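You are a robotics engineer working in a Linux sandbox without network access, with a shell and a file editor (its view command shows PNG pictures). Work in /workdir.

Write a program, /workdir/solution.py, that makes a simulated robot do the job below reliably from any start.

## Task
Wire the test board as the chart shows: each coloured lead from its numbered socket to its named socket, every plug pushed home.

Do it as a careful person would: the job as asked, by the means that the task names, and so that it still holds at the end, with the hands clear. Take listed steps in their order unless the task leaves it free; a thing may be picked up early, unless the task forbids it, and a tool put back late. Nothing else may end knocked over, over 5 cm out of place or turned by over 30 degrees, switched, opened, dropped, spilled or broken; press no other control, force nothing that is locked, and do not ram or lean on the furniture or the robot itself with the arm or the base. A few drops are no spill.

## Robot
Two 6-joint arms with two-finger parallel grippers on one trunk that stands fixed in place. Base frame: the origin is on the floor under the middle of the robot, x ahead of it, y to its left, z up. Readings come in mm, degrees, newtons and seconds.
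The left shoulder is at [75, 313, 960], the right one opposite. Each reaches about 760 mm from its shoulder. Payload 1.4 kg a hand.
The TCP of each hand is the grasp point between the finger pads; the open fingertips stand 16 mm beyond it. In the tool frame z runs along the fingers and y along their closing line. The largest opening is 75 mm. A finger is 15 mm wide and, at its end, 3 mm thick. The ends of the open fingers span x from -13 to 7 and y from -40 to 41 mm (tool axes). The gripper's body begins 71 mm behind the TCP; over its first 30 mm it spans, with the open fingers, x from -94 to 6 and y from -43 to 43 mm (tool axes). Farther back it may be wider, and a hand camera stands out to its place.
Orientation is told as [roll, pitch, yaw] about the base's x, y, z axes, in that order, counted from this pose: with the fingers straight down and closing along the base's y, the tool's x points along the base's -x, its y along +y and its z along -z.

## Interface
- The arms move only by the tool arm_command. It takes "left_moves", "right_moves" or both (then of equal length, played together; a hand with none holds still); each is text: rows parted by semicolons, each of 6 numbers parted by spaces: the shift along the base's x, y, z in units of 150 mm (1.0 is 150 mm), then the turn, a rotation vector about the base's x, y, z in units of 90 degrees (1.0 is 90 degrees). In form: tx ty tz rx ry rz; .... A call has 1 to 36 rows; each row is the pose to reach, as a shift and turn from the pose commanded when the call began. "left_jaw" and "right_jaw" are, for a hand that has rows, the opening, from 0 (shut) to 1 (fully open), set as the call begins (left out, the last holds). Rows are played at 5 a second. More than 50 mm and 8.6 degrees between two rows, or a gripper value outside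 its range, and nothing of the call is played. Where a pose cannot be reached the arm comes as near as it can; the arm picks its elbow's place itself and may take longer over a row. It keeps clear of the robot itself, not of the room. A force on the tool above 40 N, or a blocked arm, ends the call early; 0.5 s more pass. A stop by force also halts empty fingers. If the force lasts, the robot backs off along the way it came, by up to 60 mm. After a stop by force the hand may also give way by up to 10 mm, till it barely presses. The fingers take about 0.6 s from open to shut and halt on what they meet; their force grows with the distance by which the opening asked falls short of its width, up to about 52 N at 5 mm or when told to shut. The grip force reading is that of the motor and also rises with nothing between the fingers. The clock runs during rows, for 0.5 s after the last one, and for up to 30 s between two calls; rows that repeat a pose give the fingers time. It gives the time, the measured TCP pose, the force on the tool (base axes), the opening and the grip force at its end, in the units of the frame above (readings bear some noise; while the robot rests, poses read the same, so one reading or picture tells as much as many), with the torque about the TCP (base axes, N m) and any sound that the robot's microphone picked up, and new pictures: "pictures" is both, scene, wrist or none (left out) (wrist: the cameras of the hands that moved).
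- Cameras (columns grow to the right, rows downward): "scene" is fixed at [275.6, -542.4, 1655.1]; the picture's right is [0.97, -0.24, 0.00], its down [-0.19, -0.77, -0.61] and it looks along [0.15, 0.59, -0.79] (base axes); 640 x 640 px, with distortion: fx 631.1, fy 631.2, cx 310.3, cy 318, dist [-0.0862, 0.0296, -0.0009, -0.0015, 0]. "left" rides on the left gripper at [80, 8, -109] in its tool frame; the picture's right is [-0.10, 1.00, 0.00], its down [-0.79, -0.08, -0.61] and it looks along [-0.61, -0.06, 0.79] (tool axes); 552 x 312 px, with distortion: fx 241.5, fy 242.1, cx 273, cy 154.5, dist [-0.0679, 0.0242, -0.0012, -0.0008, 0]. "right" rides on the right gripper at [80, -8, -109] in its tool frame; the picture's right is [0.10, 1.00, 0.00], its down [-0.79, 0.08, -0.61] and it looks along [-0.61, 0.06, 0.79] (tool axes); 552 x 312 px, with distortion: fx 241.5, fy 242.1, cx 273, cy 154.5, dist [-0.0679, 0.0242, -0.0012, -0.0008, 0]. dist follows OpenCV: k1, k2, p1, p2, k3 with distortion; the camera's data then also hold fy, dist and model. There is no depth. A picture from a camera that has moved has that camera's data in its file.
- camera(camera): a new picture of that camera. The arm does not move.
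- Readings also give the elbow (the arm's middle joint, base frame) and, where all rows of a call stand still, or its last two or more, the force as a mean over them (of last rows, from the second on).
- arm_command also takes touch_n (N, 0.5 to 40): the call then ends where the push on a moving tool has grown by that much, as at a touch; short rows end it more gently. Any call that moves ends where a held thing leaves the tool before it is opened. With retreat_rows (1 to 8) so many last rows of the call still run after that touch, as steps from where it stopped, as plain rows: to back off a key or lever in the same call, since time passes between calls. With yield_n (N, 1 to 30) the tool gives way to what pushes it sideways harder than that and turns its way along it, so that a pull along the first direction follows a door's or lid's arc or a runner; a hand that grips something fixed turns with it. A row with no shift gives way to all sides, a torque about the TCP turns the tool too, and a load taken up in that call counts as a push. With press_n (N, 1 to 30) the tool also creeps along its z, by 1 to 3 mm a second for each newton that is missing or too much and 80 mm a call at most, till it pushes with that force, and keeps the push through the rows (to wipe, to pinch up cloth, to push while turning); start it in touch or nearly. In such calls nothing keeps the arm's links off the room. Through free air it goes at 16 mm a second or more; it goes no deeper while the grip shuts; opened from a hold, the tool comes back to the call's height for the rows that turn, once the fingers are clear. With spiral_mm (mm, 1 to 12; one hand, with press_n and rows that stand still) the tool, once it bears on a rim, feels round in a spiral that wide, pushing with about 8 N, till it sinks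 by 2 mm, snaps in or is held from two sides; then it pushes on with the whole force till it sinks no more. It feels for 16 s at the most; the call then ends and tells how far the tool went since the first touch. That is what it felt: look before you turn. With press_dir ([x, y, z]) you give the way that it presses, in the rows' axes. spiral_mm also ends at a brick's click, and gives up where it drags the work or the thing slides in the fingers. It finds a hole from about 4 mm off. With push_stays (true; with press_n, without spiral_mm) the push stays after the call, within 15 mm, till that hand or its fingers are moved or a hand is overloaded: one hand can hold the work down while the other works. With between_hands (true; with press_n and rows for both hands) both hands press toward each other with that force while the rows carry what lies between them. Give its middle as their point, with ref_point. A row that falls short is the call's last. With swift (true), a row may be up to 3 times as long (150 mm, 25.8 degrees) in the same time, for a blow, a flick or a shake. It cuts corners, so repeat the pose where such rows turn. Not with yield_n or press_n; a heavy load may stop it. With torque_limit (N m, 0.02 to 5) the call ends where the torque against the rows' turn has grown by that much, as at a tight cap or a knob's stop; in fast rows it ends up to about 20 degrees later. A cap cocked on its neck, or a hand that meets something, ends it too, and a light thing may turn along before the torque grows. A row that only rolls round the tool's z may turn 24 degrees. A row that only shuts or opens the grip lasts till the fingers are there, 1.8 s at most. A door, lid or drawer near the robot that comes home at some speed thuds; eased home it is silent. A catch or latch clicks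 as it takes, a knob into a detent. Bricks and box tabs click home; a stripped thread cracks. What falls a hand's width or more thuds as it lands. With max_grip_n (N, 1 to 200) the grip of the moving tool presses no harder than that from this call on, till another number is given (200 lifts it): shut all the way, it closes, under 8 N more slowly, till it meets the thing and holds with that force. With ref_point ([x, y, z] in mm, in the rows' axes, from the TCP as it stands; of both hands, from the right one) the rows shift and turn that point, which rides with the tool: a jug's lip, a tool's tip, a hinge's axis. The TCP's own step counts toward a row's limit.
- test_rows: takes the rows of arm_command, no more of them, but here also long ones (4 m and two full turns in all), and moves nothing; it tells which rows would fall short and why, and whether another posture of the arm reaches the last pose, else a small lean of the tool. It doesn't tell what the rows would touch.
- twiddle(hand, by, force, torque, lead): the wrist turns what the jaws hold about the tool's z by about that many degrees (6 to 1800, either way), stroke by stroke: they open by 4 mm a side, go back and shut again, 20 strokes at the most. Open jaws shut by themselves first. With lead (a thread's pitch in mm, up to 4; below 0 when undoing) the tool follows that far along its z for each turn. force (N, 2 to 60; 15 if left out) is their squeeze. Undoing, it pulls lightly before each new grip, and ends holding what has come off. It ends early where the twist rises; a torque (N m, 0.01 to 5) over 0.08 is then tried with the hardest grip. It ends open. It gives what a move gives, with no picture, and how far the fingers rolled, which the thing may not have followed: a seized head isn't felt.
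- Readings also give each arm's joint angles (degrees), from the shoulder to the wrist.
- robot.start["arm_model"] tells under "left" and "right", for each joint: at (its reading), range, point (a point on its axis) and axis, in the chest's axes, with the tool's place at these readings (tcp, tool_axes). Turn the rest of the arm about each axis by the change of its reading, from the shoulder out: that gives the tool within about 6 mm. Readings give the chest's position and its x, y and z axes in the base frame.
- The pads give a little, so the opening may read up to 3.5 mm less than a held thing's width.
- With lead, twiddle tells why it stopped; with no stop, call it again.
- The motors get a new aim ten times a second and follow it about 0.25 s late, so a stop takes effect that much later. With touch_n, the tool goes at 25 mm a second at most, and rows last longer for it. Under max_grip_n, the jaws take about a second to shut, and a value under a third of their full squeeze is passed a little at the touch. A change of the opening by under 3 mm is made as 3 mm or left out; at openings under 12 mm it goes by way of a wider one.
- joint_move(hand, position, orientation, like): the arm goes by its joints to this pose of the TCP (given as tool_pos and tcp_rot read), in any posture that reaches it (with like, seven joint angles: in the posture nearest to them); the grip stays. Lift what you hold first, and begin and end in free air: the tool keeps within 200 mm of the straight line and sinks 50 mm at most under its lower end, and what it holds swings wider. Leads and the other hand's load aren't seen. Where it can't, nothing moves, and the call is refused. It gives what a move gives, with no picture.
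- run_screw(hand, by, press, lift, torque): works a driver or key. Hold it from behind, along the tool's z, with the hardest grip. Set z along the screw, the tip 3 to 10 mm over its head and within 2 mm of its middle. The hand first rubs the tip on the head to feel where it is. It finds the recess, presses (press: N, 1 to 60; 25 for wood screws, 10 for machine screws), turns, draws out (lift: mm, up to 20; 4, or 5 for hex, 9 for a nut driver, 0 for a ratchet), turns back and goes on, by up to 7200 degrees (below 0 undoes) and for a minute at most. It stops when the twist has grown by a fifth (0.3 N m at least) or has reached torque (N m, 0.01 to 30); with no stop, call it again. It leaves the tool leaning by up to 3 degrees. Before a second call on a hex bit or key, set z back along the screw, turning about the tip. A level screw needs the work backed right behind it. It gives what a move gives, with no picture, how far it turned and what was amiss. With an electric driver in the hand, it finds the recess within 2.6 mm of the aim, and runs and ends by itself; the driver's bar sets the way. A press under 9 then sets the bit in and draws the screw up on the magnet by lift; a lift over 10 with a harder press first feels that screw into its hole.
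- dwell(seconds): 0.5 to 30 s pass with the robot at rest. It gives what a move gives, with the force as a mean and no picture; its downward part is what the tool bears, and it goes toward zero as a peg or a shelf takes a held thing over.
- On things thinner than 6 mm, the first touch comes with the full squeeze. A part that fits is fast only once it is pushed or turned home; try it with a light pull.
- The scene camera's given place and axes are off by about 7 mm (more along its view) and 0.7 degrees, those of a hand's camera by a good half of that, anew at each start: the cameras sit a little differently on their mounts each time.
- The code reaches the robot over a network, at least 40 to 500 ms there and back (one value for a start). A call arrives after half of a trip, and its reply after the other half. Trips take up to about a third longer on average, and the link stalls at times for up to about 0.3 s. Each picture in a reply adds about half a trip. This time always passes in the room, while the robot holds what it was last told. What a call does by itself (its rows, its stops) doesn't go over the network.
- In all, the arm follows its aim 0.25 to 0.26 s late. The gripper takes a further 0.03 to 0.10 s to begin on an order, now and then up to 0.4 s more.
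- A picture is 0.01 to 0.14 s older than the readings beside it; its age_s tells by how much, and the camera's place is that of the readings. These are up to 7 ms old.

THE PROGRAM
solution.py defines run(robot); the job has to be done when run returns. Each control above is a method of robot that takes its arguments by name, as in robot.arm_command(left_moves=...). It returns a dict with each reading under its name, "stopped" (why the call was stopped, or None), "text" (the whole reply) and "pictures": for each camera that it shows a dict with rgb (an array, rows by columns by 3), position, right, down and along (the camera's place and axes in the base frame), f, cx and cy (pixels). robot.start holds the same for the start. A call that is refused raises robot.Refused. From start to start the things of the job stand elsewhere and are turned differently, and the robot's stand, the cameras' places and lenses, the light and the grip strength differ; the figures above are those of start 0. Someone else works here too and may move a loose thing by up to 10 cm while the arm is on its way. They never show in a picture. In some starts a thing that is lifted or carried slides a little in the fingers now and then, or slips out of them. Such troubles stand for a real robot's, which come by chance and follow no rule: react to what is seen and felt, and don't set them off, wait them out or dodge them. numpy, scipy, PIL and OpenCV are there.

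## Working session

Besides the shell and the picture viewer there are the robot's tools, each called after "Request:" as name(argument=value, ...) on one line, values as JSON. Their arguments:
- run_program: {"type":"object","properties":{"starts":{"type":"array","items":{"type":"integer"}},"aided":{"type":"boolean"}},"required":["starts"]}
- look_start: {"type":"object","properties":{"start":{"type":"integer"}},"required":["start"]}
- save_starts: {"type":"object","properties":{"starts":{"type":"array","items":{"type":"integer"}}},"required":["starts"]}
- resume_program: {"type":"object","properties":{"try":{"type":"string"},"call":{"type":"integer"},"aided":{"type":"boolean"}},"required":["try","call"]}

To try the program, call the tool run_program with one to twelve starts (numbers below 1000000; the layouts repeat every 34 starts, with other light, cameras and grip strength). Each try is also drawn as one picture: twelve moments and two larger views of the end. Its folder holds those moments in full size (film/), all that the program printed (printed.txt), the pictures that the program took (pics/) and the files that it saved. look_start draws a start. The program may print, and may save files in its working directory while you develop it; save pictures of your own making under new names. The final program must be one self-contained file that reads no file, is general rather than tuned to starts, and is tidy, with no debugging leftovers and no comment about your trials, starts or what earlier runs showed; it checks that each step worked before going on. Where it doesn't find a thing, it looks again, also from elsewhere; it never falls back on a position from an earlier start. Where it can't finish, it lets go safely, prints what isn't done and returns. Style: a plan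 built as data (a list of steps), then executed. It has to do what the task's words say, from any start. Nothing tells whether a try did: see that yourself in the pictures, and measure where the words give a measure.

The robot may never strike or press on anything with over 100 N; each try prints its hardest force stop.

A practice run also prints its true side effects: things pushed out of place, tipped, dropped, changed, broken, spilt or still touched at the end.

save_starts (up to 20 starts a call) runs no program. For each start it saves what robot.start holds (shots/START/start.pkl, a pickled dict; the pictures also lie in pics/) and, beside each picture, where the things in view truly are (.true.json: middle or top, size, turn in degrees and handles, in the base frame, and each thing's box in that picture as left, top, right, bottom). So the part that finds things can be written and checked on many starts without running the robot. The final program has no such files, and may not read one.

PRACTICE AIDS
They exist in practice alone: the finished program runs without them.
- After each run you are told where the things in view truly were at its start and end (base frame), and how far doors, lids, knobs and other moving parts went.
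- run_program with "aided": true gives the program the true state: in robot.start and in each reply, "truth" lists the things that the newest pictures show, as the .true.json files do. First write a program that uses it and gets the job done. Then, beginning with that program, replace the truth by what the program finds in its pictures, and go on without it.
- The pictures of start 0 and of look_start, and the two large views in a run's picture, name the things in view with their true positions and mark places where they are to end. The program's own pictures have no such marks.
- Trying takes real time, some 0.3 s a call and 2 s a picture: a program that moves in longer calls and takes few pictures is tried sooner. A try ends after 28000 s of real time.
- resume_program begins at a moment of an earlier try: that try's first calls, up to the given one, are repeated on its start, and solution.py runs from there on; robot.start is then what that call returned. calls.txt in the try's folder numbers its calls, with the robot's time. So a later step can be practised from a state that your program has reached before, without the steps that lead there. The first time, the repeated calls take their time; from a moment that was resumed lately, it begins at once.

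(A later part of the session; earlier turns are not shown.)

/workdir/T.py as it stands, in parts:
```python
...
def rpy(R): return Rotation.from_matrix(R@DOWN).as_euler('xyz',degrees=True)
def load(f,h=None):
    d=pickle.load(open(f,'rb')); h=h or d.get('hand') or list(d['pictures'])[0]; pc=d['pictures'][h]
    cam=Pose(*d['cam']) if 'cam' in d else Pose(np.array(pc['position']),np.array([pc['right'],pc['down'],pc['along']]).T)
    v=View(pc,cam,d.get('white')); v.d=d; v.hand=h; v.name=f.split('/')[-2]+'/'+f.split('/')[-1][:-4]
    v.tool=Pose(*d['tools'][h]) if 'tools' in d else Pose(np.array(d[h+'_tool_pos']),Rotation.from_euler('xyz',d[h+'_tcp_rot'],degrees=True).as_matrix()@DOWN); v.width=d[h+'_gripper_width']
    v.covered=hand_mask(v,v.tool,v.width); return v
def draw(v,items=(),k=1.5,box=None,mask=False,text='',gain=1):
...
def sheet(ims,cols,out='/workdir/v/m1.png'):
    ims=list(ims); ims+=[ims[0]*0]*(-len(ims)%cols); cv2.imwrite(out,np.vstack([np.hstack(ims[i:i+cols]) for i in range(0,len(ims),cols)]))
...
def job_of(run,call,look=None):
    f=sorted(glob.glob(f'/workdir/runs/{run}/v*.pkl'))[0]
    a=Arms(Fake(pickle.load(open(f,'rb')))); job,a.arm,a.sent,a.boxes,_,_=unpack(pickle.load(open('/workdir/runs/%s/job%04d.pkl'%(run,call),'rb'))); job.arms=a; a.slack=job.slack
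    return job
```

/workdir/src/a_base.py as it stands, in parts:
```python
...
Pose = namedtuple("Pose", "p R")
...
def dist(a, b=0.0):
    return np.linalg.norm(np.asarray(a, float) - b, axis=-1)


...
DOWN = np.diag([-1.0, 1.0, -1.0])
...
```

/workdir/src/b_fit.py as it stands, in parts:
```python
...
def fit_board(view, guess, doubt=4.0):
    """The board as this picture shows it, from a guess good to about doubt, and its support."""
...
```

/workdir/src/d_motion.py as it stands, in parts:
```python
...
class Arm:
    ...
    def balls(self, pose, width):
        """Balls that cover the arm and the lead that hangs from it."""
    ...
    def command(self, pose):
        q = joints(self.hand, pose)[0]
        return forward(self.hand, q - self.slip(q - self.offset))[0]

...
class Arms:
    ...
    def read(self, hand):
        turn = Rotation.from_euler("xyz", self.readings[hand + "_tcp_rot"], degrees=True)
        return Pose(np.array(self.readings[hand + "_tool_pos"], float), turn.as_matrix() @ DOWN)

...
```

```bash
cd /workdir; cat src/b_fit.py
```

```text
# ---------------------------------------------------------------- fitting models to edges

Edges = namedtuple("Edges", "points along weight bright")


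def box_hides(eye, points, low, high):
    """Whether a box lies between the eye and the points (all in the box's frame)."""
    way = eye - points
    way = np.where(np.abs(way) < 1e-6, 1e-6, way)
    a, b = (np.asarray(low) - points) / way, (np.asarray(high) - points) / way
    enter, leave = np.minimum(a, b).max(-1), np.maximum(a, b).min(-1)
    return (leave > np.maximum(enter, 0)) & (enter < 1)


def trace_edges(view, points, along, reach, bright=None):
    """Seeks the picture's edge across each model edge.

    Gives the offset in pixels, its strength, the strength right on the model's edge, and how
    the offset follows a move of the point. With bright (a step toward the brighter side), only
    edges of that sense count.
    """
    at = view.pixels(points)
    tangent = unit(view.pixels(points + 0.3 * along) - at)
    normal = tangent[..., ::-1] * [1, -1]
    slope = np.stack([((view.pixels(points + 0.3 * axis) - at) * normal).sum(-1) / 0.3 for axis in np.eye(3)], -1)
    pace = max(0.5, reach / 8)
    count = int(np.ceil(reach / pace)) + 1
    offsets = np.arange(-count, count + 1) * pace
    line = at[..., None, :] + normal[..., None, :] * offsets[:, None]
    colour = sum(view.sample(line + k * tangent[..., None, :]) for k in (-1.2, 0.0, 1.2)) / 3
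    change = colour[..., 2:, :] - colour[..., :-2, :]
    strength = np.sqrt((change ** 2).sum(-1))
    if bright is not None:
        sense = np.sign((slope * bright).sum(-1))[..., None]
        strength = strength * (change.sum(-1) * sense >= 0)
    offsets = offsets[1:-1]
    best = (np.sqrt(strength) * (1 - 0.4 * (offsets / offsets[-1]) ** 2)).argmax(-1).clip(1, len(offsets) - 2)
    before, peak, after = (np.take_along_axis(strength, best[..., None] + k, -1)[..., 0] for k in (-1, 0, 1))
    offset = offsets[best] + pace * np.clip(0.5 * (before - after) / np.minimum(before - 2 * peak + after, -1e-3), -1, 1)
    seen = view.inside(at, 2)
    return offset, peak * seen, strength[..., count - 1] * seen, slope


def fit_poses(views, p, R, model, prior, spread, reaches):
    """Refines many poses of a model at once.

    model(eye) gives the edges that show from eye, in the model's frame. The poses are drawn
    toward prior, whose spread is a 6 by 6 matrix (mm and radians). Gives places, axes and
    each pose's support in the pictures.
    """
    precision = np.linalg.inv(spread)
    for reach in reaches:
        away = np.c_[p - prior.p, rotvec(R @ np.swapaxes(prior.R, -1, -2))]
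        normal, pull = np.tile(precision, (len(p), 1, 1)), -away @ precision
        support = -0.5 * np.einsum("hi,ij,hj->h", away, precision, away)
        for view in views:
            edges = model(np.einsum("hji,hj->hi", R, view.pose.p - p))
            turned = [None if v is None else v @ np.swapaxes(R, 1, 2) for v in (edges.points, edges.along, edges.bright)]
            points = turned[0] + p[:, None]
            offset, strength, on_edge, slope = trace_edges(view, points, turned[1], reach, turned[2])
            weight = edges.weight * (view.sample(view.pixels(points), view.covered) == 0)
            support += (weight * (np.log1p(on_edge / 6) - 0.6)).sum(1)
            scale = max(0.4, reach / 3)
            weight = weight * strength ** 2 / (strength ** 2 + 64) / (scale ** 2 + offset ** 2)
            jacobian = np.concatenate([slope, np.cross(turned[0], slope)], -1)
            normal += np.einsum("hn,hni,hnj->hij", weight, jacobian, jacobian)
            pull += np.einsum("hn,hni->hi", weight * offset, jacobian)
        step = np.linalg.solve(normal, pull[..., None])[..., 0]
        p, R = p + step[:, :3], rotmat(step[:, 3:]) @ R
    return p, R, support


def spread_of(mm, degrees, axes=np.eye(3)):
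    """The spread of a pose, from standard deviations along and about the given axes."""
    frame = np.kron(np.eye(2), axes)
    return frame @ np.diag(np.r_[np.ones(3) * mm, np.radians(np.ones(3) * degrees)] ** 2) @ frame.T


# ---------------------------------------------------------------- the hand in its own camera
# Points on the open finger at +y, in the tool's frame.

FINGER_OUTSIDE = np.array([(4.5, 40.9, 14.5), (4.5, 45.3, -9.5), (4.5, 62.0, -50.0)])
FINGER_INSIDE = np.array([(-8.5, 37.5, 11.5), (-15.5, 37.5, 0.5), (-26.5, 37.5, -14.5), (-40.5, 37.5, -36.5)])
FINGER_END = np.array([4.5, 39.2, 15.8])
OPEN = 75.0


def hand_mask(view, tool, width):
    """The pixels that the camera's own gripper covers."""
    tip = np.r_[FINGER_OUTSIDE[:2], FINGER_INSIDE[:2], [FINGER_END, (4.5, 37.5, 15.8)]]
    root = np.r_[FINGER_OUTSIDE[1:], FINGER_INSIDE[1:], [(4.5, 63, -70), (-58, 37.5, -55)]]
    parts = [(part - [0, (OPEN - width) / 2, 0]) * [1, s, 1] for part in (tip, root) for s in (1, -1)]
    parts.append(np.array(list(itertools.product((4.5,), (-20 - width * 0.6, 20 + width * 0.6), (-60, -125)))))
    mask = np.zeros(view.rgb.shape[:2], np.uint8)
    for part in parts:
        cv2.fillConvexPoly(mask, cv2.convexHull(view.pixels(place(tool, part)).round().astype(np.int32)), 1)
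    return cv2.dilate(mask, np.ones((3, 3), np.uint8))


def fit_mount(pictures, mount):
    """The camera's true pose on its tool, from the outline of the open fingers."""
    rows = []
    for s in (1, -1):
        for line, out in ((FINGER_OUTSIDE * [1, s, 1], s), (FINGER_INSIDE * [1, s, 1], -s)):
            rows += [np.r_[a + t * (b - a), unit(b - a), 0, out, 0]
                     for a, b in zip(line, line[1:]) for t in np.linspace(0.15, 0.85, 6)]
        rows += [np.r_[FINGER_END * [1, s, 1], 0, 1, 0, UP]] * 4
    points, along, bright = np.split(np.array(rows), 3, axis=1)
    starts = mount.p + np.array(list(itertools.product((-5.0, 0.0, 5.0), repeat=3)))
    p, R, support = fit_poses([View(picture, mount) for picture in pictures], starts, np.tile(np.eye(3), (27, 1, 1)),
                              lambda eye: Edges(points - mount.p, along, np.ones((len(eye), len(points))), bright),
                              Pose(mount.p, np.eye(3)), spread_of(4, 0.2), (8, 6, 4, 3, 2, 1.5, 1.5))
    best = support.argmax()
    return compose(inverse(Pose(p[best] - R[best] @ mount.p, R[best])), mount)


# ---------------------------------------------------------------- the board
# Its frame: origin on the wood under the middle of the numbered row, x toward the named row, y along the rows.

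SOCKETS = 8
PITCH, NAMED_X, SOCKET_Z, BOARD_Z = 42.0, 95.0, 22.0, TABLE_Z + 15
BAR = np.array([[-14.0, -167.0, 0.0], [14.0, 167.0, SOCKET_Z]])
BLOCK = np.array([[-12.0, -13.0, 0.0], [12.0, 13.0, SOCKET_Z]])
WOOD = np.array([[-54.0, -179.0], [163.0, 179.0]])
NUMBER_LABEL = np.array([[-41.0, -15.0], [-19.0, 15.0]])
NAME_LABEL = np.array([[57.0, -20.0], [73.0, 20.0]])
HOLE = np.array([[-4.35, -6.0], [4.35, 6.0]])

Socket = namedtuple("Socket", "named index")


def mouth(socket):
    """The middle of a socket's opening, in the board's frame."""
    return np.array([NAMED_X * socket.named, ((SOCKETS - 1) / 2 - socket.index) * PITCH, SOCKET_Z])


def board_edges():
    rows = []

    def outline(corners, z, inside_bright, sides, count):
        (x0, y0), (x1, y1) = corners[0][:2], corners[1][:2]
        for t in (np.arange(count) + 0.7) / (count + 0.4):
            x, y = x0 + t * (x1 - x0), y0 + t * (y1 - y0)
            for side, point, inward in (("f", (x0, y), (1, 0)), ("b", (x1, y), (-1, 0)),
                                        ("r", (x, y0), (0, 1)), ("l", (x, y1), (0, -1))):
                if side in sides:
                    rows.append([*point, z, inward[1], inward[0], 0, *np.multiply(inward, inside_bright), 0])

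    for index in range(SOCKETS):
        near, far = mouth(Socket(False, index))[:2], mouth(Socket(True, index))[:2]
        outline(NUMBER_LABEL + near, 0, 1, "fbrl", 4)
        outline(NAME_LABEL + near, 0, 1, "fb", 4)
        outline(HOLE + far, SOCKET_Z, -1, "fbrl", 3)
        outline(BLOCK[:, :2] + far, SOCKET_Z, 1, "brl", 3)
    outline(BAR, 0, -1, "f", 24)
    outline(BAR, SOCKET_Z, -1, "b", 24)
    outline(BAR, SOCKET_Z, -1, "rl", 4)
    return np.split(np.array(rows, float), 3, axis=1)


BOARD_EDGES = board_edges()


def board_model(eye):
    points, along, bright = BOARD_EDGES
    boxes = [BAR] + [BLOCK + mouth(Socket(True, index)) * [1, 1, 0] for index in range(SOCKETS)]
    hidden = np.any([box_hides(eye[:, None], points, low + 0.6, high - 0.6) for low, high in boxes], 0)
    return Edges(points, along, 1.0 - hidden, bright)


def fit_board(view, guess, doubt=4.0):
    """The board as this picture shows it, from a guess good to about doubt, and its support."""
    steps = (-1.5, 0, 1.5)
    starts = guess.p + doubt * np.array(list(itertools.product(steps, steps, (0,))))
    p, R, support = fit_poses([view], starts, np.tile(guess.R, (len(starts), 1, 1)), board_model, guess,
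                              spread_of(2 * doubt, doubt / 2), (7, 6, 5, 4, 3, 2, 1.5, 1.5))
    best = support.argmax()
    return Pose(p[best], R[best]), support[best]


def seek_board(view):
    """Finds the board anywhere on the table, by its blue bar and white labels on brown wood.

    The camera may look some degrees off its readings, so several leans of it are tried.
    """
    warmth = np.log((view.rgb[..., 0] + 8) / (view.rgb[..., 2] + 8))
    warmth = np.clip(warmth - np.median(warmth[view.covered == 0]), -0.5, 0.5) * (view.covered == 0)
    cell, half = 4.0, np.array([112.0, 200.0])
    around = np.stack(np.mgrid[-half[0]:half[0]:cell, -half[1]:half[1]:cell], -1)
    kernels = {}
    for yaw in range(-18, 19, 3):
        x, y = np.moveaxis(around @ rz(yaw)[:2, :2], -1, 0)
        on_wood = (x > WOOD[0, 0]) & (np.abs(y) < WOOD[1, 1])
        label = (x > NUMBER_LABEL[0, 0]) & (x < NUMBER_LABEL[1, 0]) & (np.abs(wrap(y - PITCH / 2, PITCH)) < NUMBER_LABEL[1, 1])
        label |= (x > NAME_LABEL[0, 0]) & (x < NAME_LABEL[1, 0])
        low = on_wood * ((x < BAR[0, 0] - 2) | ((x > 42) & (x < 80))) - 2.0 * label * (np.abs(y) < 168)
        kernels[yaw] = (low.astype(np.float32), -np.float32((np.abs(x) < BAR[1, 0]) & (np.abs(y) < BAR[1, 1])))
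    ground = np.stack(np.mgrid[120:780:cell, -480:600:cell], -1)
    found = []
    for a, b in itertools.product(range(-8, 9, 4), repeat=2):
        lean = Pose(view.pose.p - rx(a) @ ry(b) @ view.pose.p, rx(a) @ ry(b))
        flats = []
        for z in (BOARD_Z, BOARD_Z + SOCKET_Z):
            pixels = view.pixels(place(lean, np.dstack([ground, np.full(ground.shape[:2], z)])))
            flats.append(np.float32(view.sample(pixels, np.float32(warmth)) * view.inside(pixels)))
        for yaw, pair in kernels.items():
            score = sum(cv2.matchTemplate(flat, kernel, cv2.TM_CCORR) for flat, kernel in zip(flats, pair))
            i, j = np.unravel_index(score.argmax(), score.shape)
            found.append((score[i, j], compose(lean, Pose(np.r_[ground[i, j] + half, BOARD_Z], rz(yaw)))))
    found.sort(key=lambda item: -item[0])
    best = max((fit_board(view, guess, 6.0) for _, guess in found[:6]), key=lambda item: item[1])[0]
    return max((fit_board(view, shifted(best, k * PITCH * best.R[:, 1])) for k in range(-3, 4)), key=lambda item: item[1])


# ---------------------------------------------------------------- the plug
# Its frame: origin in the middle of the body's shoulder, z toward the tip, x along the body's wider side.

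BODY = np.array([[-8.0, -7.0, -24.0], [8.0, 7.0, 0.0]])
TIP = np.array([[-5.25, -3.75, 0.0], [5.25, 3.75, 8.5]])
TIP_END = np.array([3.6, 2.9, 10.0])
ROUNDING, BOOT_END, BOOT_RADII = 1.2, -33.0, (4.5, 2.9)


def plug_edges():
    """Rows of point, direction, the normals of the two faces that meet there, and the rounding."""
    rows = []

    def edge(a, b, first, second, count, radius=0.0):
        first, second = unit(first), unit(second)
        for t in (np.arange(count) + 0.8) / (count + 0.6):
            rows.append(np.r_[a + t * (b - a) - radius * (first + second), unit(b - a), first, second, radius])

    for sx, sy in itertools.product((1, -1), repeat=2):
        for (low, high), count, radius in ((BODY, 6, ROUNDING), (TIP, 3, 0.0)):
            corner = high * [sx, sy, 0]
            edge(corner + UP * low[2], corner + UP * high[2], (sx, 0, 0), (0, sy, 0), count, radius)
    for axis, sign in itertools.product((0, 1), (1, -1)):
        out, across = sign * np.eye(3)[axis], np.eye(3)[1 - axis]
        for half, z, first, second, radius in ((BODY[1], BODY[0, 2], out, -UP, ROUNDING), (BODY[1], 0, out, UP, ROUNDING),
                                               (TIP[1], 0, out, out, 0.0), (TIP[1], TIP[1, 2], out, out + UP, 0.0),
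                                               (TIP_END, TIP_END[2], out + UP, UP, 0.0)):
            middle, span = out * half[axis] + UP * z, across * half[1 - axis]
            edge(middle - span, middle + span, first, second, 4 if radius else 3, radius)
    return np.split(np.array(rows), [3, 6, 9, 12], axis=1)


PLUG_EDGES = plug_edges()


def plug_model(eye):
    points, along, first, second, radius = PLUG_EDGES
    way = unit(eye[:, None] - points)
    facing = np.stack([(way * first).sum(-1), (way * second).sum(-1)])
    front, outline = facing.max(0), facing.min(0) < 0
    inner = 0.4 * np.clip(facing.min(0) / 0.2 - 1, 0, 1)
    weight = np.clip(front / 0.1, 0, 1) * np.where(outline | (first == second).all(1), 1.0, inner)
    grazing = unit(np.cross(way, along))
    grazing *= np.sign((grazing * (first + second)).sum(-1, keepdims=True))
    points = points + radius * np.where(outline[..., None], grazing, unit(first + second))
    sideways, toward = unit(np.cross(eye, UP))[:, None], unit(eye * [1, 1, 0])[:, None]
    t, sign = np.array([0.25, 0.55, 0.85] * 2)[:, None], np.repeat([1, -1], 3)[:, None]
    slant = sideways * sign * (BOOT_RADII[1] - BOOT_RADII[0]) + UP * (BOOT_END - BODY[0, 2])
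    boot = sideways * sign * BOOT_RADII[0] + UP * BODY[0, 2] + t * slant
    points = np.concatenate([points, boot, toward * BOOT_RADII[1] + UP * BOOT_END], 1)
    along = np.concatenate([np.broadcast_to(along, way.shape), unit(slant), sideways], 1)
    weight = np.c_[weight, np.ones((len(eye), len(t))), np.full(len(eye), 2.0)]
    for (low, high), margin in ((BODY, 0.7), (TIP, 0.3)):
        weight = weight * ~box_hides(eye[:, None], points, low + margin, high - margin)
    return Edges(points, along, weight, None)
```

```bash
cd /workdir; cat > t1.py <<'E'
exec(open('T.py').read())
ims=[]
for run,call,ns in (('028_start0',88,(31,32)),('028_start2',141,(47,48))):
    job=job_of(run,call)
    for n in ns:
        v=load(f'runs/{run}/v{n:03d}.pkl')
        b,s=fit_board(v,job.board,2.5); b2,s2=fit_board(v,job.board,6)
        print(run,n,job.board.p,b.p,round(s),b2.p,round(s2),rpy(b.R@DOWN))
        ims.append(draw(v,[(board_model,b)],1.4))
sheet(ims,2)
E
python3 t1.py; grep -h 'out of reach' runs/028_start11/log.txt | tail -1; tail -5 runs/028_start11/calls.txt | cut -c1-600
```

```text
028_start0 31 [476.3  62.4 755. ] [475.8  63.8 754.2] 64 [475.7  63.8 754.4] 65 [0.2 0.5 0.9]
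028_start0 32 [476.3  62.4 755. ] [475.5  62.8 751.9] 50 [474.   62.9 757.8] 6 [ 0.2 -0.3  0.8]
028_start2 47 [380.3  67.5 755. ] [380.1  68.7 755.5] 133 [380.1  68.7 755.5] 133 [0.2 0.5 1.8]
028_start2 48 [380.3  67.5 755. ] [380.8  67.5 755. ] -16 [380.9  67.3 755. ] -16 [0.2 0.5 1.9]
  mv r t 254.5 [429.6, 47.9, 1066.6] [156.4, -83.7, -91.0] err [0.2, -6.9, 15.6] F [-1.7, -2.3, 1.6] w 15.0  ['right hand out of reach, approached as far as the arm can: row 17 (row 17: the arm would meet the other arm; short by 3.0 mm and 1.0 degrees)']
139 244.1 s camera
140 246.0 s arm_command
141 249.4 s arm_command
142 250.3 s arm_command
143 254.5 s arm_command
```

View /workdir/v/m1.png

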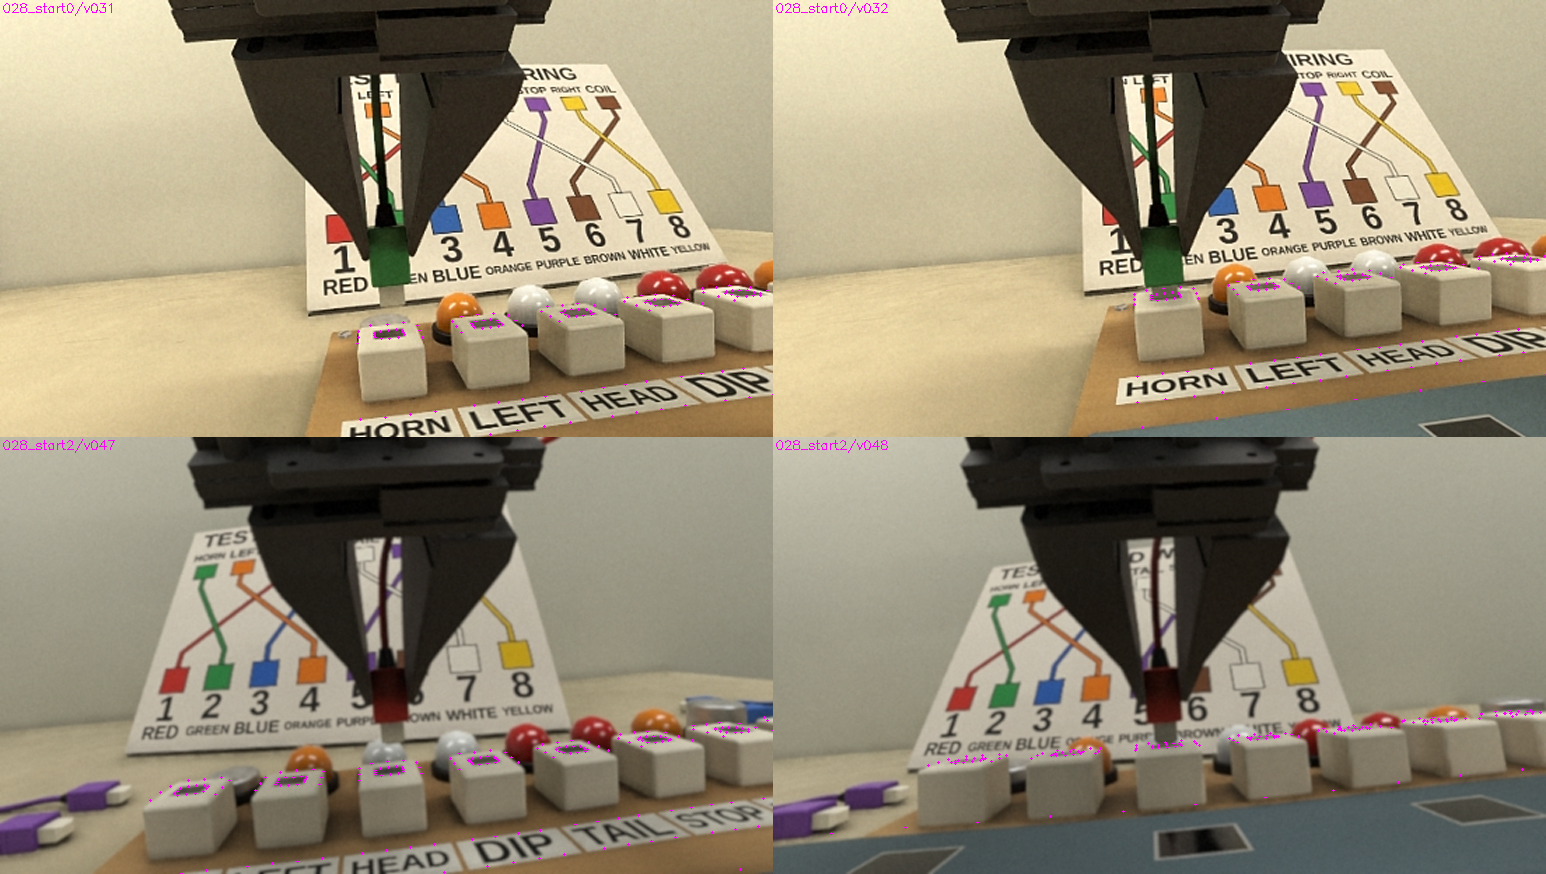

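```bash
cd /workdir; cat > t1.py <<'E'
exec(open('T.py').read())
job=job_of('028_start11',142); a=job.arms
def P(p,r): return Pose(np.array(p,float),Rotation.from_euler('xyz',r,degrees=True).as_matrix()@DOWN)
L=P([462,107.1,861.8],[0.6,-49.3,-7.8]); R=P([429.6,47.9,1066.6],[156.4,-83.7,-91])
for nm,(l,r) in dict(true=(L,R),read=(a.arm['left'].command(L),a.arm['right'].command(R))).items():
    A=a.arm['left'].balls(l,15); B=a.arm['right'].balls(r,15)
    D=dist(A[:,None,:3],B[:,:3])-A[:,3:]-B[:,3]
    print(nm,[(int(i),int(j),round(D[i,j])) for i,j in zip(*np.unravel_index(np.argsort(D.ravel())[:5],D.shape))])
print(A[21:]); print(B[[0,5,6,11,18]])
print(a.arm['left'].offset,a.arm['right'].offset)
ims=[draw(load(f),k=1.3,gain=1.2) for f in sorted(glob.glob('runs/028_start30/v*.pkl'))[-3:]]
print(os.listdir('runs/028_start30'),os.listdir('runs/028_start30/film'))
f=sorted(glob.glob('runs/028_start30/film/*'))[-1]
ims.append(cv2.resize(cv2.imread(f),ims[0].shape[1::-1]))
sheet(ims,2)
E
python3 t1.py | cut -c1-400
```

```text
true [(32, 0, 35), (32, 1, 36), (32, 2, 37), (32, 3, 41), (32, 6, 51)]
read [(32, 0, 31), (32, 1, 33), (32, 2, 35), (32, 3, 42), (32, 6, 46)]
[[  92.1  282.  1010.1   48. ]
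 [ 106.7  273.8 1060.1   48. ]
 [ 121.3  265.7 1110.2   48. ]
 [ 135.9  257.5 1160.3   48. ]
 [ 150.5  249.3 1210.4   48. ]
 [ 150.5  249.3 1210.4   53. ]
 [ 185.1  229.9 1179.2   53. ]
 [ 219.6  210.5 1148.    53. ]
 [ 254.2  191.1 1116.8   53. ]
 [ 288.8  171.8 1085.6   53. ]
 [ 323.4  152.4 1054.4   48. ]
 [ 346.1  139.6 1028.1   75. ]]
[[ 415.    66.5 1080.6    7.5]
 [ 380.4   -1.3 1140.9   18. ]
 [ 431.6   59.6 1080.5    7.5]
 [ 409.1  -13.2 1140.6   18. ]
 [ 378.4  -42.9  969.9   22. ]]
[ 1.4 -0.3 -0.3 -2.2  0.8 -2.1] [-1.1  0.3 -0.7  1.9  0.9  0.5]
['v005.pkl', 'v011.pkl', 'v007.pkl', 'log.txt', 'film', 'v015.pkl', 'calls.txt', 'solution.py', 'v017.pkl', 'v010.pkl', 'v001.pkl', 'v019.pkl', 'v003.pkl', 'v021.pkl', 'v022.pkl', 'v018.pkl', 'v009.pkl', 'v012.pkl', 'v008.pkl', 'job0044.pkl', 'v004.pkl', 'v016.pkl', 'v002.pkl', 'printed.txt', 'v014.pkl', 'v013.pkl', 'v020.pkl', 'pics', 'v006.pkl', 'film.png'] ['11_116s.png', '07_76s.png', '09_103s
```

View /workdir/v/m1.png

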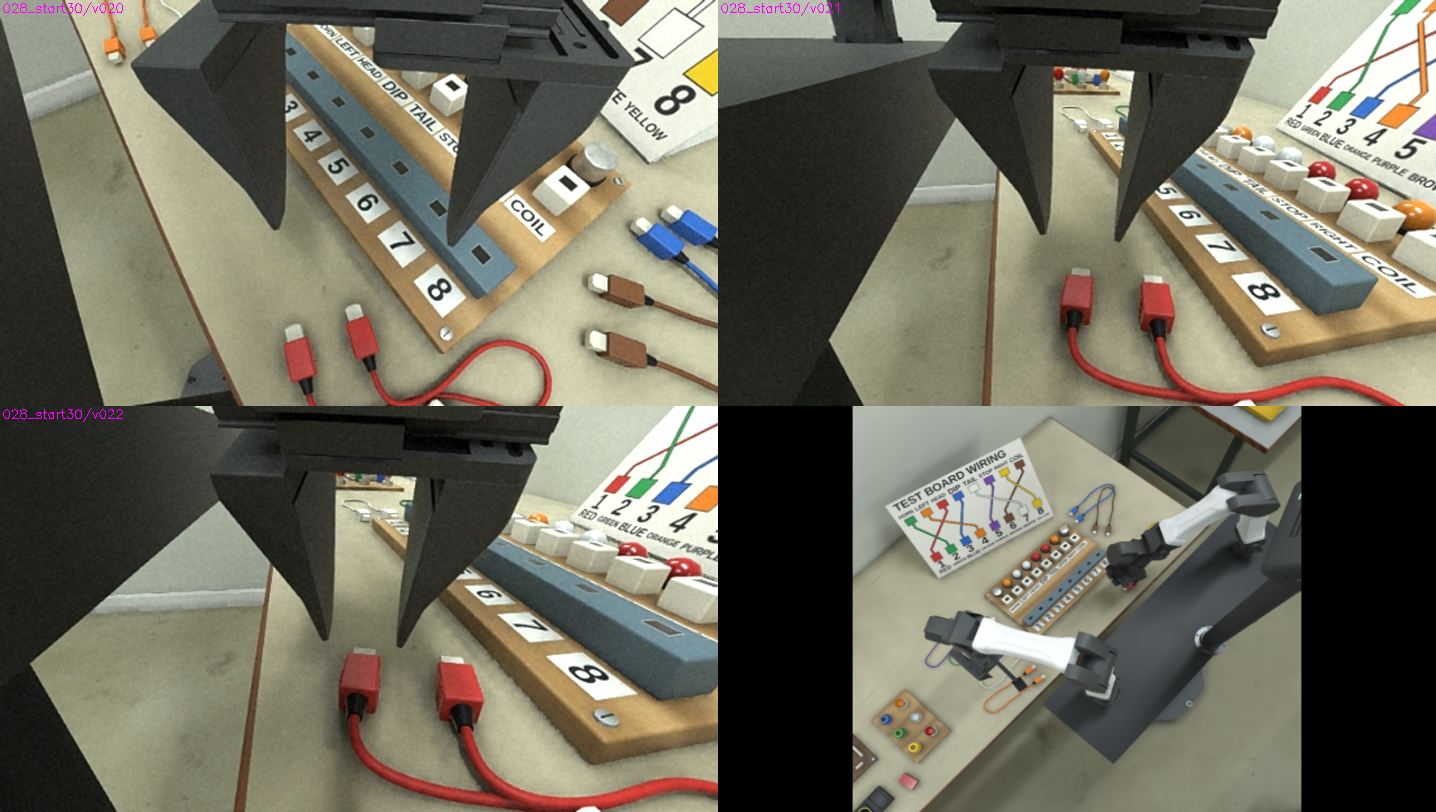

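```bash
cd /workdir; python3 -c "
import cv2,glob
im=cv2.imread('runs/028_start11/film.png'); print(im.shape)
h=im.shape[0]; cv2.imwrite('v/m1.png',im[int(h*.58):])"; cat runs/028_start11/printed.txt | cut -c1-300 | tail -5; sed -n 1,99p src/e_survey.py
```

```text
(1000, 1280, 3)


# ---------------------------------------------------------------- finding the board and the arms' errors

Sighting = namedtuple("Sighting", "hand read board")  # a tool reading, and the board in that camera's frame

GOOD_BOARD = 250.0
HOME = {hand: Pose(np.array([280.0, 430.0 * SIDE[hand], 1000.0]), pointing(0, 0)) for hand in HANDS}
FLEX = np.array([0.0, 0.2, 0.6, 1.0, 1.0, 0.5])


def calibrate(arms, sightings):
    """Sets the arms' errors so that all sightings agree on one level board, and gives that board."""
    doubt = np.r_[0.5, 0.5, 0.6, 4, 4, 4, 0.6, 0.8, 0.8, 0.8, 0.3, 0.3, 0.3]
    mounts = {hand: arms.arm[hand].seen_mount for hand in HANDS if arms.arm[hand].seen_mount}
    middle = [NAMED_X / 2, 0, SOCKET_Z / 2]

    def apply(x):
        for (hand, mount), y in zip(mounts.items(), x[3:].reshape(len(mounts), -1) * doubt):
            arm = arms.arm[hand]
            arm.offset, arm.flex = y[:6], FLEX * (1 + y[6])
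            arm.mount = Pose(mount.p + y[7:10], rotmat(np.radians(y[10:])) @ mount.R)
        return Pose(np.array([x[0], x[1], BOARD_Z]), rz(x[2]))

    def misfit(x):
        board, rows = apply(x), [x[3:], [x[2] / 5]]
        for hand, read, seen in sightings:
            seen = compose(compose(arms.arm[hand].true(read), arms.arm[hand].mount), seen)
            rows += [place(seen, middle) - place(board, middle), np.degrees(rotvec(seen.R @ board.R.T)) * 4]
        return np.concatenate(rows)

    start = np.r_[450.0, 50.0, 0.0, np.zeros(len(mounts) * len(doubt))]
    return apply(least_squares(misfit, least_squares(misfit, start).x, loss="soft_l1", f_scale=2.0).x)


def aimed_at(target, R, distance, lead=0.3):
    """The tool pose whose camera has the target just clear of its fingertips."""
    return Pose(target - R @ (np.array([80.0, 0.0, -109.0]) + distance * unit([-lead, 0, 1])), R)


def survey(arms):
    """Shows the board to each hand's camera from several postures; gives the board."""
    sightings, board = [], None
    arms.travel(HOME)
    for hand in HANDS:
        s, whites = SIDE[hand], []
        places = [(330, 100 * s), (300, 20 * s), (380, 180 * s)]
        if board is not None:
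            places.insert(0, (np.clip(board.p[0] - 110, 270, 380), s * np.clip(s * board.p[1] + 30, -40, 200)))
        for x, y in places:
            arms.travel(*arms.best([{hand: Pose(np.array([x, y, 1010.0]), pointing(-10 * s, tilt))}] for tilt in range(5, 45, 4)))
            view = arms.look(hand)
            seen, support = seek_board(view)
            if support > GOOD_BOARD:
                break
        else:
            raise Failed("the board was not found")
        for posture in (None, (0, 35, 240), (-45, 42, 260), (25, 15, 250), (-60, 10, 280), (0, 40, 200)):
            if posture:
                yaw, tilt, distance = posture
                arms.travel(*arms.best([{hand: aimed_at(place(board, [50, s * y, 10]), pointing(s * yaw * k, tilt + more), distance)}]
                                       for k in (1, 0.5, 0, -1) for more in (0, 10, 20) for y in (0, 40, 80, 120)))
                view = arms.look(hand)
                seen, support = fit_board(view, board, 6.0)
            if support > GOOD_BOARD:
                sightings.append(Sighting(hand, arms.read(hand), compose(inverse(view.pose), seen)))
                board = calibrate(arms, sightings)
                whites += list(label_white(view, seen))
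        arms.arm[hand].white = np.median(whites, 0)
        arms.travel({hand: HOME[hand]})
    return board


def study_chart(arms, board):
    """Looks at the chart until all its squares have been read; gives its pose and the leads that it asks for."""
    chart = Pose(place(board, [260, 0, -15]), board.R @ ry(CHART_LEAN))
    first = "left" if board.p[1] > 0 else "right"
    for hand in (first, OTHER[first]):
        for yaw, distance, lead in ((0, 520, 0.38), (0, 560, 0.34), (-15, 520, 0.38), (15, 520, 0.42), (0, 460, 0.36)):
            target, facing = place(chart, [0, 0, 160]), heading(chart.R[:, 0]) + yaw
            arms.travel(*arms.best([{hand: aimed_at(target, pointing(facing - SIDE[hand] * turn, tilt), distance - less, lead)}]
                                   for less in (0, 50, 100) for turn in (0, 10, 20, 30) for tilt in (48, 40, 56)))
            seen, squares = read_chart(arms.look(hand), board)
            if np.isfinite(squares[..., 0]).sum() > SOCKETS:
                chart = seen
            leads = leads_of(squares)
            if leads:
                arms.travel({hand: HOME[hand]})
                return chart, leads
        arms.travel({hand: HOME[hand]})
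    raise Failed("the chart could not be read")


def look_down(arms, hand, target, distance):
    """A picture of a place on the table, from as steeply above as the arm can."""
    toward = heading(target - shoulder(hand))
    arms.travel(*arms.best([{hand: aimed_at(target, pointing(toward + turn, tilt), distance)}]
                           for tilt in range(-10, 60, 5) for turn in (0, 30, -30, 90, -90)))
    return arms.look(hand)
```

View /workdir/v/m1.png

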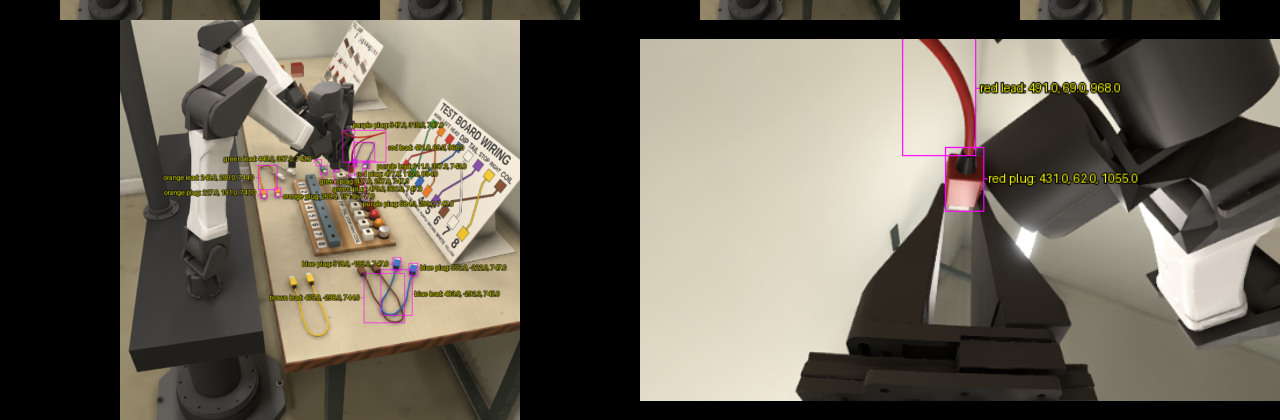

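```bash
cd /workdir; cat src/c_see.py
```

```text
# ---------------------------------------------------------------- colours
# As shares of the white of the board's labels.

COLOURS = {"red": (0.82, 0.28, 0.27), "green": (0.27, 0.64, 0.38), "blue": (0.27, 0.45, 0.80),
           "orange": (0.95, 0.55, 0.25), "purple": (0.53, 0.34, 0.74), "brown": (0.53, 0.35, 0.25),
           "white": (1.0, 1.0, 1.0), "yellow": (1.02, 0.86, 0.26)}


def label_white(view, board):
    """The colours that this picture gives to the white of the number labels."""
    spots = [mouth(Socket(False, index)) * [1, 1, 0] + [NUMBER_LABEL[:, 0].mean(), y, 0]
             for index in range(SOCKETS) for y in (-11, 11)]
    pixels = view.pixels(place(board, spots))
    return view.sample(pixels)[view.shows(pixels)]


def unlike(shades, colour, light=0.45):
    """How far shades are from a colour; brightness counts less than hue."""
    ratio = np.log((shades + 0.05) / np.add(colour, 0.05))
    level = ratio.mean(-1)
    return np.hypot(dist(ratio, level[..., None]) / 0.25, level / light)


# ---------------------------------------------------------------- the chart
# Its frame: origin in the middle of the card's foot, z up the card, y to its left, x out of its back.

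Lead = namedtuple("Lead", "colour numbered named")

CHART_LEAN, CHART_PITCH = 30.0, 50.0
CHART_CARD = ((-5.0, -220.0, 0.0), (150.0, 220.0, 320.0))
CHART_ROWS = ((83.0, 14.5), (231.0, 11.5))  # each row's height on the card, and half that of its squares
CHART_SQUARES = np.array([[(0.0, ((SOCKETS - 1) / 2 - index) * CHART_PITCH, z) for index in range(SOCKETS)]
                          for z, _ in CHART_ROWS])
CHART_PAPER = CHART_SQUARES[:, :, None] + np.array([[0, CHART_PITCH / 2, 0], [0, -CHART_PITCH / 2, 0]])


def chart_model(eye):
    rows = []
    for squares, (_, half) in zip(CHART_SQUARES, CHART_ROWS):
        for middle, side, t in itertools.product(squares, (1, -1), (-8, 8)):
            rows += [np.r_[middle + [0, side * 14.5, t], UP], np.r_[middle + [0, t, side * half], 0, 1, 0]]
    points, along = np.split(np.array(rows), 2, axis=1)
    return Edges(points, along, np.ones((len(eye), len(points))), None)


def read_chart(view, board):
    """The chart's pose, and the colour of each of its squares against its paper (nan where it doesn't show)."""
    feet = place(board, np.stack(np.mgrid[170:380:8, -260:261:8, -15:-14], -1).reshape(-1, 3))
    found = []
    for yaw in range(-35, 36, 5):
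        R = board.R @ rz(yaw) @ ry(CHART_LEAN)
        pixels = view.pixels(feet[:, None, None] + CHART_SQUARES @ R.T)
        beside = view.pixels(feet[:, None, None, None] + CHART_PAPER @ R.T)
        squares, paper = view.sample(pixels), view.sample(beside)
        contrast = dist(paper, squares[..., None, :]).min(-1) - dist(paper[..., 0, :], paper[..., 1, :])
        score = (contrast.clip(-30, 60) * view.shows(pixels) * view.shows(beside).all(-1)).sum((1, 2))
        found += [(score[k], feet[k], R) for k in np.argsort(-score)[:2]]
    _, p, R = max(found, key=lambda item: item[0])
    starts = p + CHART_PITCH * np.arange(-2, 3)[:, None] * R[:, 1]
    p, R, support = fit_poses([view], starts, np.tile(R, (5, 1, 1)), chart_model, Pose(p, R),
                              spread_of([15, 100, 8], 4, R), (6, 5, 4, 3, 2, 2))
    chart = Pose(p[support.argmax()], R[support.argmax()])
    pixels, beside = view.pixels(place(chart, CHART_SQUARES)), view.pixels(place(chart, CHART_PAPER))
    shown = view.shows(pixels) & view.shows(beside).all(-1) & (support.max() > 60)
    return chart, np.where(shown[..., None], view.sample(pixels) / view.sample(beside).mean(2), np.nan)


def leads_of(squares):
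    """The leads that the chart's two rows of coloured squares ask for; None if a square is in doubt."""
    if np.isnan(squares).any():
        return None
    costs = [np.array([unlike(row, colour) for colour in COLOURS.values()]) for row in squares]
    orders = [linear_sum_assignment(cost)[1] for cost in costs]
    if any((cost.argmin(1) != order).any() for cost, order in zip(costs, orders)):
        return None
    return [Lead(colour, Socket(False, int(low)), Socket(True, int(high))) for colour, low, high in zip(COLOURS, *orders)]


# ---------------------------------------------------------------- finding plugs

Plug = namedtuple("Plug", "pose support")

PLUG_MIDDLE = np.array([0.0, 0.0, -12.0])
PLUG_REACHES = (5, 4, 3, 2, 2, 1.5, 1.5)


def spot_plugs(view, plane, half, colour, turns, count):
    """Where a plane shows something like a plug: a coloured body with a black boot.

    The search covers half mm each way along the plane's x and y, with the plug turned by any of
    turns from x. Gives the bodies' middles and the ways that they point.
    """
    cell = 1.5
    flat = np.stack(np.mgrid[-half[0] - 30:half[0] + 30:cell, -half[1] - 30:half[1] + 30:cell, 0:1], -1)[:, :, 0]
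    pixels = view.pixels(place(plane, flat))
    shades, shown = view.sample(pixels) / view.white, view.shows(pixels)
    like = np.float32(np.exp(-unlike(shades, COLOURS[colour]) ** 2 / 2) * shown)
    dark = np.float32(np.clip((0.55 - shades.max(-1)) / 0.3, 0, 1) * shown)
    around = np.stack(np.mgrid[-30:30.1:cell, -30:30.1:cell], -1)
    scores = []
    for turn in turns:
        x, y = np.moveaxis(around @ rz(turn)[:2, :2], -1, 0)
        y = np.abs(y)

        def mean(image, inside):
            return cv2.filter2D(image, -1, np.float32(inside) / inside.sum())

        body = mean(like, (np.abs(x) < 10) & (y < 6)) - 0.6 * mean(like, (np.abs(x) < 14) & (y > 12) & (y < 17))
        boot = mean(dark, (np.abs(x + 16.5) < 3.5) & (y < 3)) - 0.7 * mean(dark, (np.abs(x + 19) < 5) & (y > 8) & (y < 12))
        scores.append(np.maximum(body, 0) * (np.maximum(boot, 0) + 0.1))
    scores = np.array(scores)
    best, which = scores.max(0), scores.argmax(0)
    rows, columns = np.nonzero((best == cv2.dilate(best, np.ones((11, 11)))) & (best > 0.015))
    return [(place(plane, flat[i, j]), plane.R @ rz(turns[which[i, j]])[:, 0])
            for i, j in sorted(zip(rows, columns), key=lambda at: -best[at])[:count]]


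def plug_at(middle, tip, wide):
    """The pose of a plug from its body's middle, the way its tip points and about that of its wide side."""
    narrow = unit(np.cross(tip, wide))
    R = np.c_[np.cross(narrow, tip), narrow, tip]
    return Pose(middle - R @ PLUG_MIDDLE, R)


def fit_plug(views, starts, spread, reaches=PLUG_REACHES):
    """The best fit of a plug from several starting poses, each with this spread."""
    p, R = np.array([pose.p for pose in starts]), np.array([pose.R for pose in starts])
    p, R, support = fit_poses(views, p, R, plug_model, Pose(p, R), spread, reaches)
    best = support.argmax()
    return Plug(Pose(p[best], R[best]), support[best])


def plug_shades(view, plug):
    """The colours of a plug's body, on the face that the camera sees best, of its boot and of its tip; nan if hidden."""
    eye = (view.pose.p - plug.p) @ plug.R
    out = np.eye(3)[np.abs(eye[:2]).argmax()]
    across, face = np.cross(out, UP), out * np.sign(eye)
    shades = []
    for offset, half, heights in ((face * BODY[1], 3, (-7, -12, -17)), (face * 3, 1, (-27, -28.5, -30)),
                                  (face * TIP[1], 1.5, (3.5, 5, 6.5))):
        points = np.array([offset + t * across + z * UP for t in (-half, 0, half) for z in heights])
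        pixels = view.pixels(place(plug, points))
        shown = view.shows(pixels) & ~(box_hides(eye, points, BODY[0] - 1, BODY[1] + 1) & (half < 3))
        shades.append(np.median(view.sample(pixels)[shown], 0) / view.white if shown.sum() > 4 else np.full(3, np.nan))
    return shades


def looks_like(view, plug, colour, ground=None):
    """Whether what shows of a plug at this pose has the right colours."""
    body, boot, end = plug_shades(view, plug)
    rivals = COLOURS if ground is None else {**COLOURS, "ground": ground}
    return (unlike(body, COLOURS[colour]) < 1.2 and min(rivals, key=lambda name: unlike(body, rivals[name])) == colour
            and not boot.min() > 0.5 * body.min() + 0.15 and not unlike(end, COLOURS["white"]) > 1.5)


def lying_plugs(view, colour, middle, half, z=TABLE_Z + 7):
    """The plugs of one colour that lie about a place, the clearest first."""
    plugs = []
    for spot, tip in spot_plugs(view, Pose(np.r_[middle[:2], z + 2], np.eye(3)), half, colour, range(0, 360, 15), 5):
        starts = [plug_at(spot - 2 * UP + step * tip, rz(turn) @ tip, np.cross(UP, tip))
                  for step in (-4, 0, 4) for turn in (-10, 10)]
        plug = fit_plug([view], starts, spread_of([5, 5, 1.5], [5, 5, 12]))
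        around = view.pixels(spot + np.array([rz(turn) @ [32, 0, -9] for turn in range(0, 360, 20)]))
        if (plug.support > 38 and looks_like(view, plug.pose, colour, np.median(view.sample(around), 0) / view.white)
                and all(dist(plug.pose.p, other.pose.p) > 10 for other in plugs)):
            plugs.append(plug)
    return sorted(plugs, key=lambda plug: -plug.support)


def crossing(eyes, points, guess):
    """Where the lines from eyes through points come nearest to each other; the guess settles what they leave open."""
    across = [np.eye(3) - np.outer(way, way) for way in unit(np.subtract(points, eyes))]
    return np.linalg.solve(sum(across) + 0.002 * np.eye(3), sum(a @ eye for a, eye in zip(across, eyes)) + 0.002 * guess)


def sight_axes(view, point):
    """Axes for a plane that faces the camera at a point: x downward, z along the line of sight."""
    way = unit(point - view.pose.p)
    level = unit(np.cross(way, -UP))
    return np.c_[np.cross(level, way), level, way]


def hanging_plug(view, colour, middle, half):
    """The plug that hangs within about half mm of a place; None if there is none. Its distance and roll are rough."""
    axes = sight_axes(view, middle)
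    plugs = [fit_plug([view], [plug_at(spot, upright(tip, spot - view.pose.p), rz(roll)[:, 0]) for roll in range(0, 180, 30)],
                      spread_of([4, 4, 8], 8, axes), (6, 5, 4, 3, 2, 2, 1.5, 1.5))
             for spot, tip in spot_plugs(view, Pose(middle, axes), (half, half), colour, range(-90, 91, 10), 3)]
    return max((plug for plug in plugs if plug.support > 42), key=lambda plug: plug.support, default=None)


def upright(way, sight):
    """Of the directions that look like way along a line of sight, the one that points most nearly down."""
    normal = unit(np.cross(sight, way))
    return unit(unit(-UP + normal * normal[2]) + 0.3 * way)


def roll_misfit(view, middle, rolls):
    """How badly the run of shades across a plug's body and tip suits each of these turns about its axis."""
    tip, sight = rolls[0, :, 2], middle - view.pose.p
    across = unit(np.cross(tip, sight))
    x = np.arange(-13.0, 13.1, 0.3)
    slope = abs(unit(sight) @ tip)
    total = 0.0
    for half, radius, heights, worth in ((BODY[1], 0.9, (9 - 12 * slope) * np.linspace(-1, 1, 15), 1.0),
                                         (TIP[1], 0.3, np.linspace(15.5, 19, 5), 0.6)):
        reach = x[np.abs(x) < dist(half) + 2.5]
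        profile = view.sample(view.pixels(middle + heights[:, None, None] * tip + reach[:, None] * across)).mean(0)
        corners = (half - radius) * [(1, 1, 0), (1, -1, 0), (-1, -1, 0), (-1, 1, 0)] @ np.swapaxes(rolls, 1, 2)
        depth = corners @ unit(sight)
        seen = corners @ across / (1 + depth / dist(sight))
        inner = np.take_along_axis(seen, depth.argmin(1)[:, None], 1)[:, 0] * (1 + radius / dist(half))
        edges = np.stack([seen.min(1) - radius, inner, seen.max(1) + radius], -1)
        shift, scale, blur = np.array(list(itertools.product(np.arange(-1.2, 1.3, 0.15), (0.985, 1.0, 1.015), (0.4, 0.6, 0.85)))).T[..., None, None]
        steps = ndtr((reach - (edges[:, None, :, None] * scale + shift)) / blur)
        basis = -np.diff(steps, axis=-2, prepend=1, append=0)
        alike = np.outer([0, 1, -1, 0], [0, 1, -1, 0]) * 0.3 + 1e-3 * np.eye(4)
        pull = basis @ profile
        error = (profile ** 2).sum() - (pull * np.linalg.solve(basis @ np.swapaxes(basis, -1, -2) + alike, pull)).sum((-1, -2))
        total = total + worth * np.log(error.min(1) / len(reach) + 4)
    return total


def plug_from(views, plugs, wide, sureness):
    """The pose of a plug that was found in pictures from different sides, and how sure its roll is.

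    wide is the way that its wider side is thought to run, with that sureness.
    """
    eyes, middles = np.array([view.pose.p for view in views]), np.array([place(plug, PLUG_MIDDLE) for plug in plugs])
    middle = crossing(eyes, middles, middles[-1])
    sights = unit(middles - eyes)
    normals = unit(np.cross(sights, [plug.R[:, 2] for plug in plugs]))
    tip = unit(np.linalg.solve(normals.T @ normals + 0.005 * np.eye(3), plugs[-1].R[:, 2]))
    angles = np.arange(0, 180, 3)
    rolls = np.array([plug_at(middle, tip, wide).R @ rz(angle) for angle in angles])
    seen = [point + sight * ((middle - point) @ sight) for point, sight in zip(middles, sights)]
    misfit = sureness * np.sin(np.radians(angles)) ** 2 + sum(roll_misfit(*pair, rolls) for pair in zip(views, seen))
    best = misfit.argmin()
    return plug_at(seen[-1], tip, rolls[best, :, 0]), misfit[np.abs(wrap(angles - angles[best], 180)) > 45].min() - misfit[best]


def plug_near(view, guess, colour, doubt, depth=None, turn=3.0):
    """The plug within about doubt of a guess, or None. It lies at the guess's height, unless a doubt in depth is given."""
    axes = sight_axes(view, guess.p) if depth else np.eye(3)
    steps = np.linspace(-doubt, doubt, 2 * int(np.ceil(doubt / 3.5)) + 1)
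    p = guess.p + np.array(list(itertools.product(steps, steps, (0,)))) @ axes.T
    R = np.tile(guess.R, (len(p), 1, 1))
    p, R, support = fit_poses([view], p, R, plug_model, Pose(p, R), spread_of([3, 3, depth or 1], turn, axes), PLUG_REACHES)
    for k in np.argsort(-support)[:8]:
        body, boot, _ = plug_shades(view, Pose(p[k], R[k]))
        if support[k] > 20 and unlike(body, COLOURS[colour], 0.8) < 1.8 and not boot.min() > 0.5 * body.max() + 0.1:
            return Plug(Pose(p[k], R[k]), support[k])
    return None


def held_plug(view, tool, held, across=0.4, along=2.0, slant=1.5):
    """Where the plug sits in the fingers, from about where it sat; the numbers tell how unsure that is."""
    guess = compose(tool, held)
    closing = tool.R[:, 1]
    axes = np.c_[closing, np.cross(guess.R[:, 2], closing), guess.R[:, 2]]
    steps, turns = (np.linspace(-1.3, 1.3, 2 * int(doubt / size) + 3) * doubt for doubt, size in ((along, 2), (slant, 5)))
    p, R = (np.array(part) for part in zip(*((guess.p + step * axes[:, 2], rotmat(np.radians(turn) * closing) @ guess.R)
                                             for step in steps for turn in turns)))
    p, R, support = fit_poses([view], p, R, plug_model, guess, spread_of([0.7, across, along], [slant, 1.5, 1.5], axes), PLUG_REACHES)
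    best = support.argmax()
    return Plug(compose(inverse(tool), Pose(p[best], R[best])), support[best])
```

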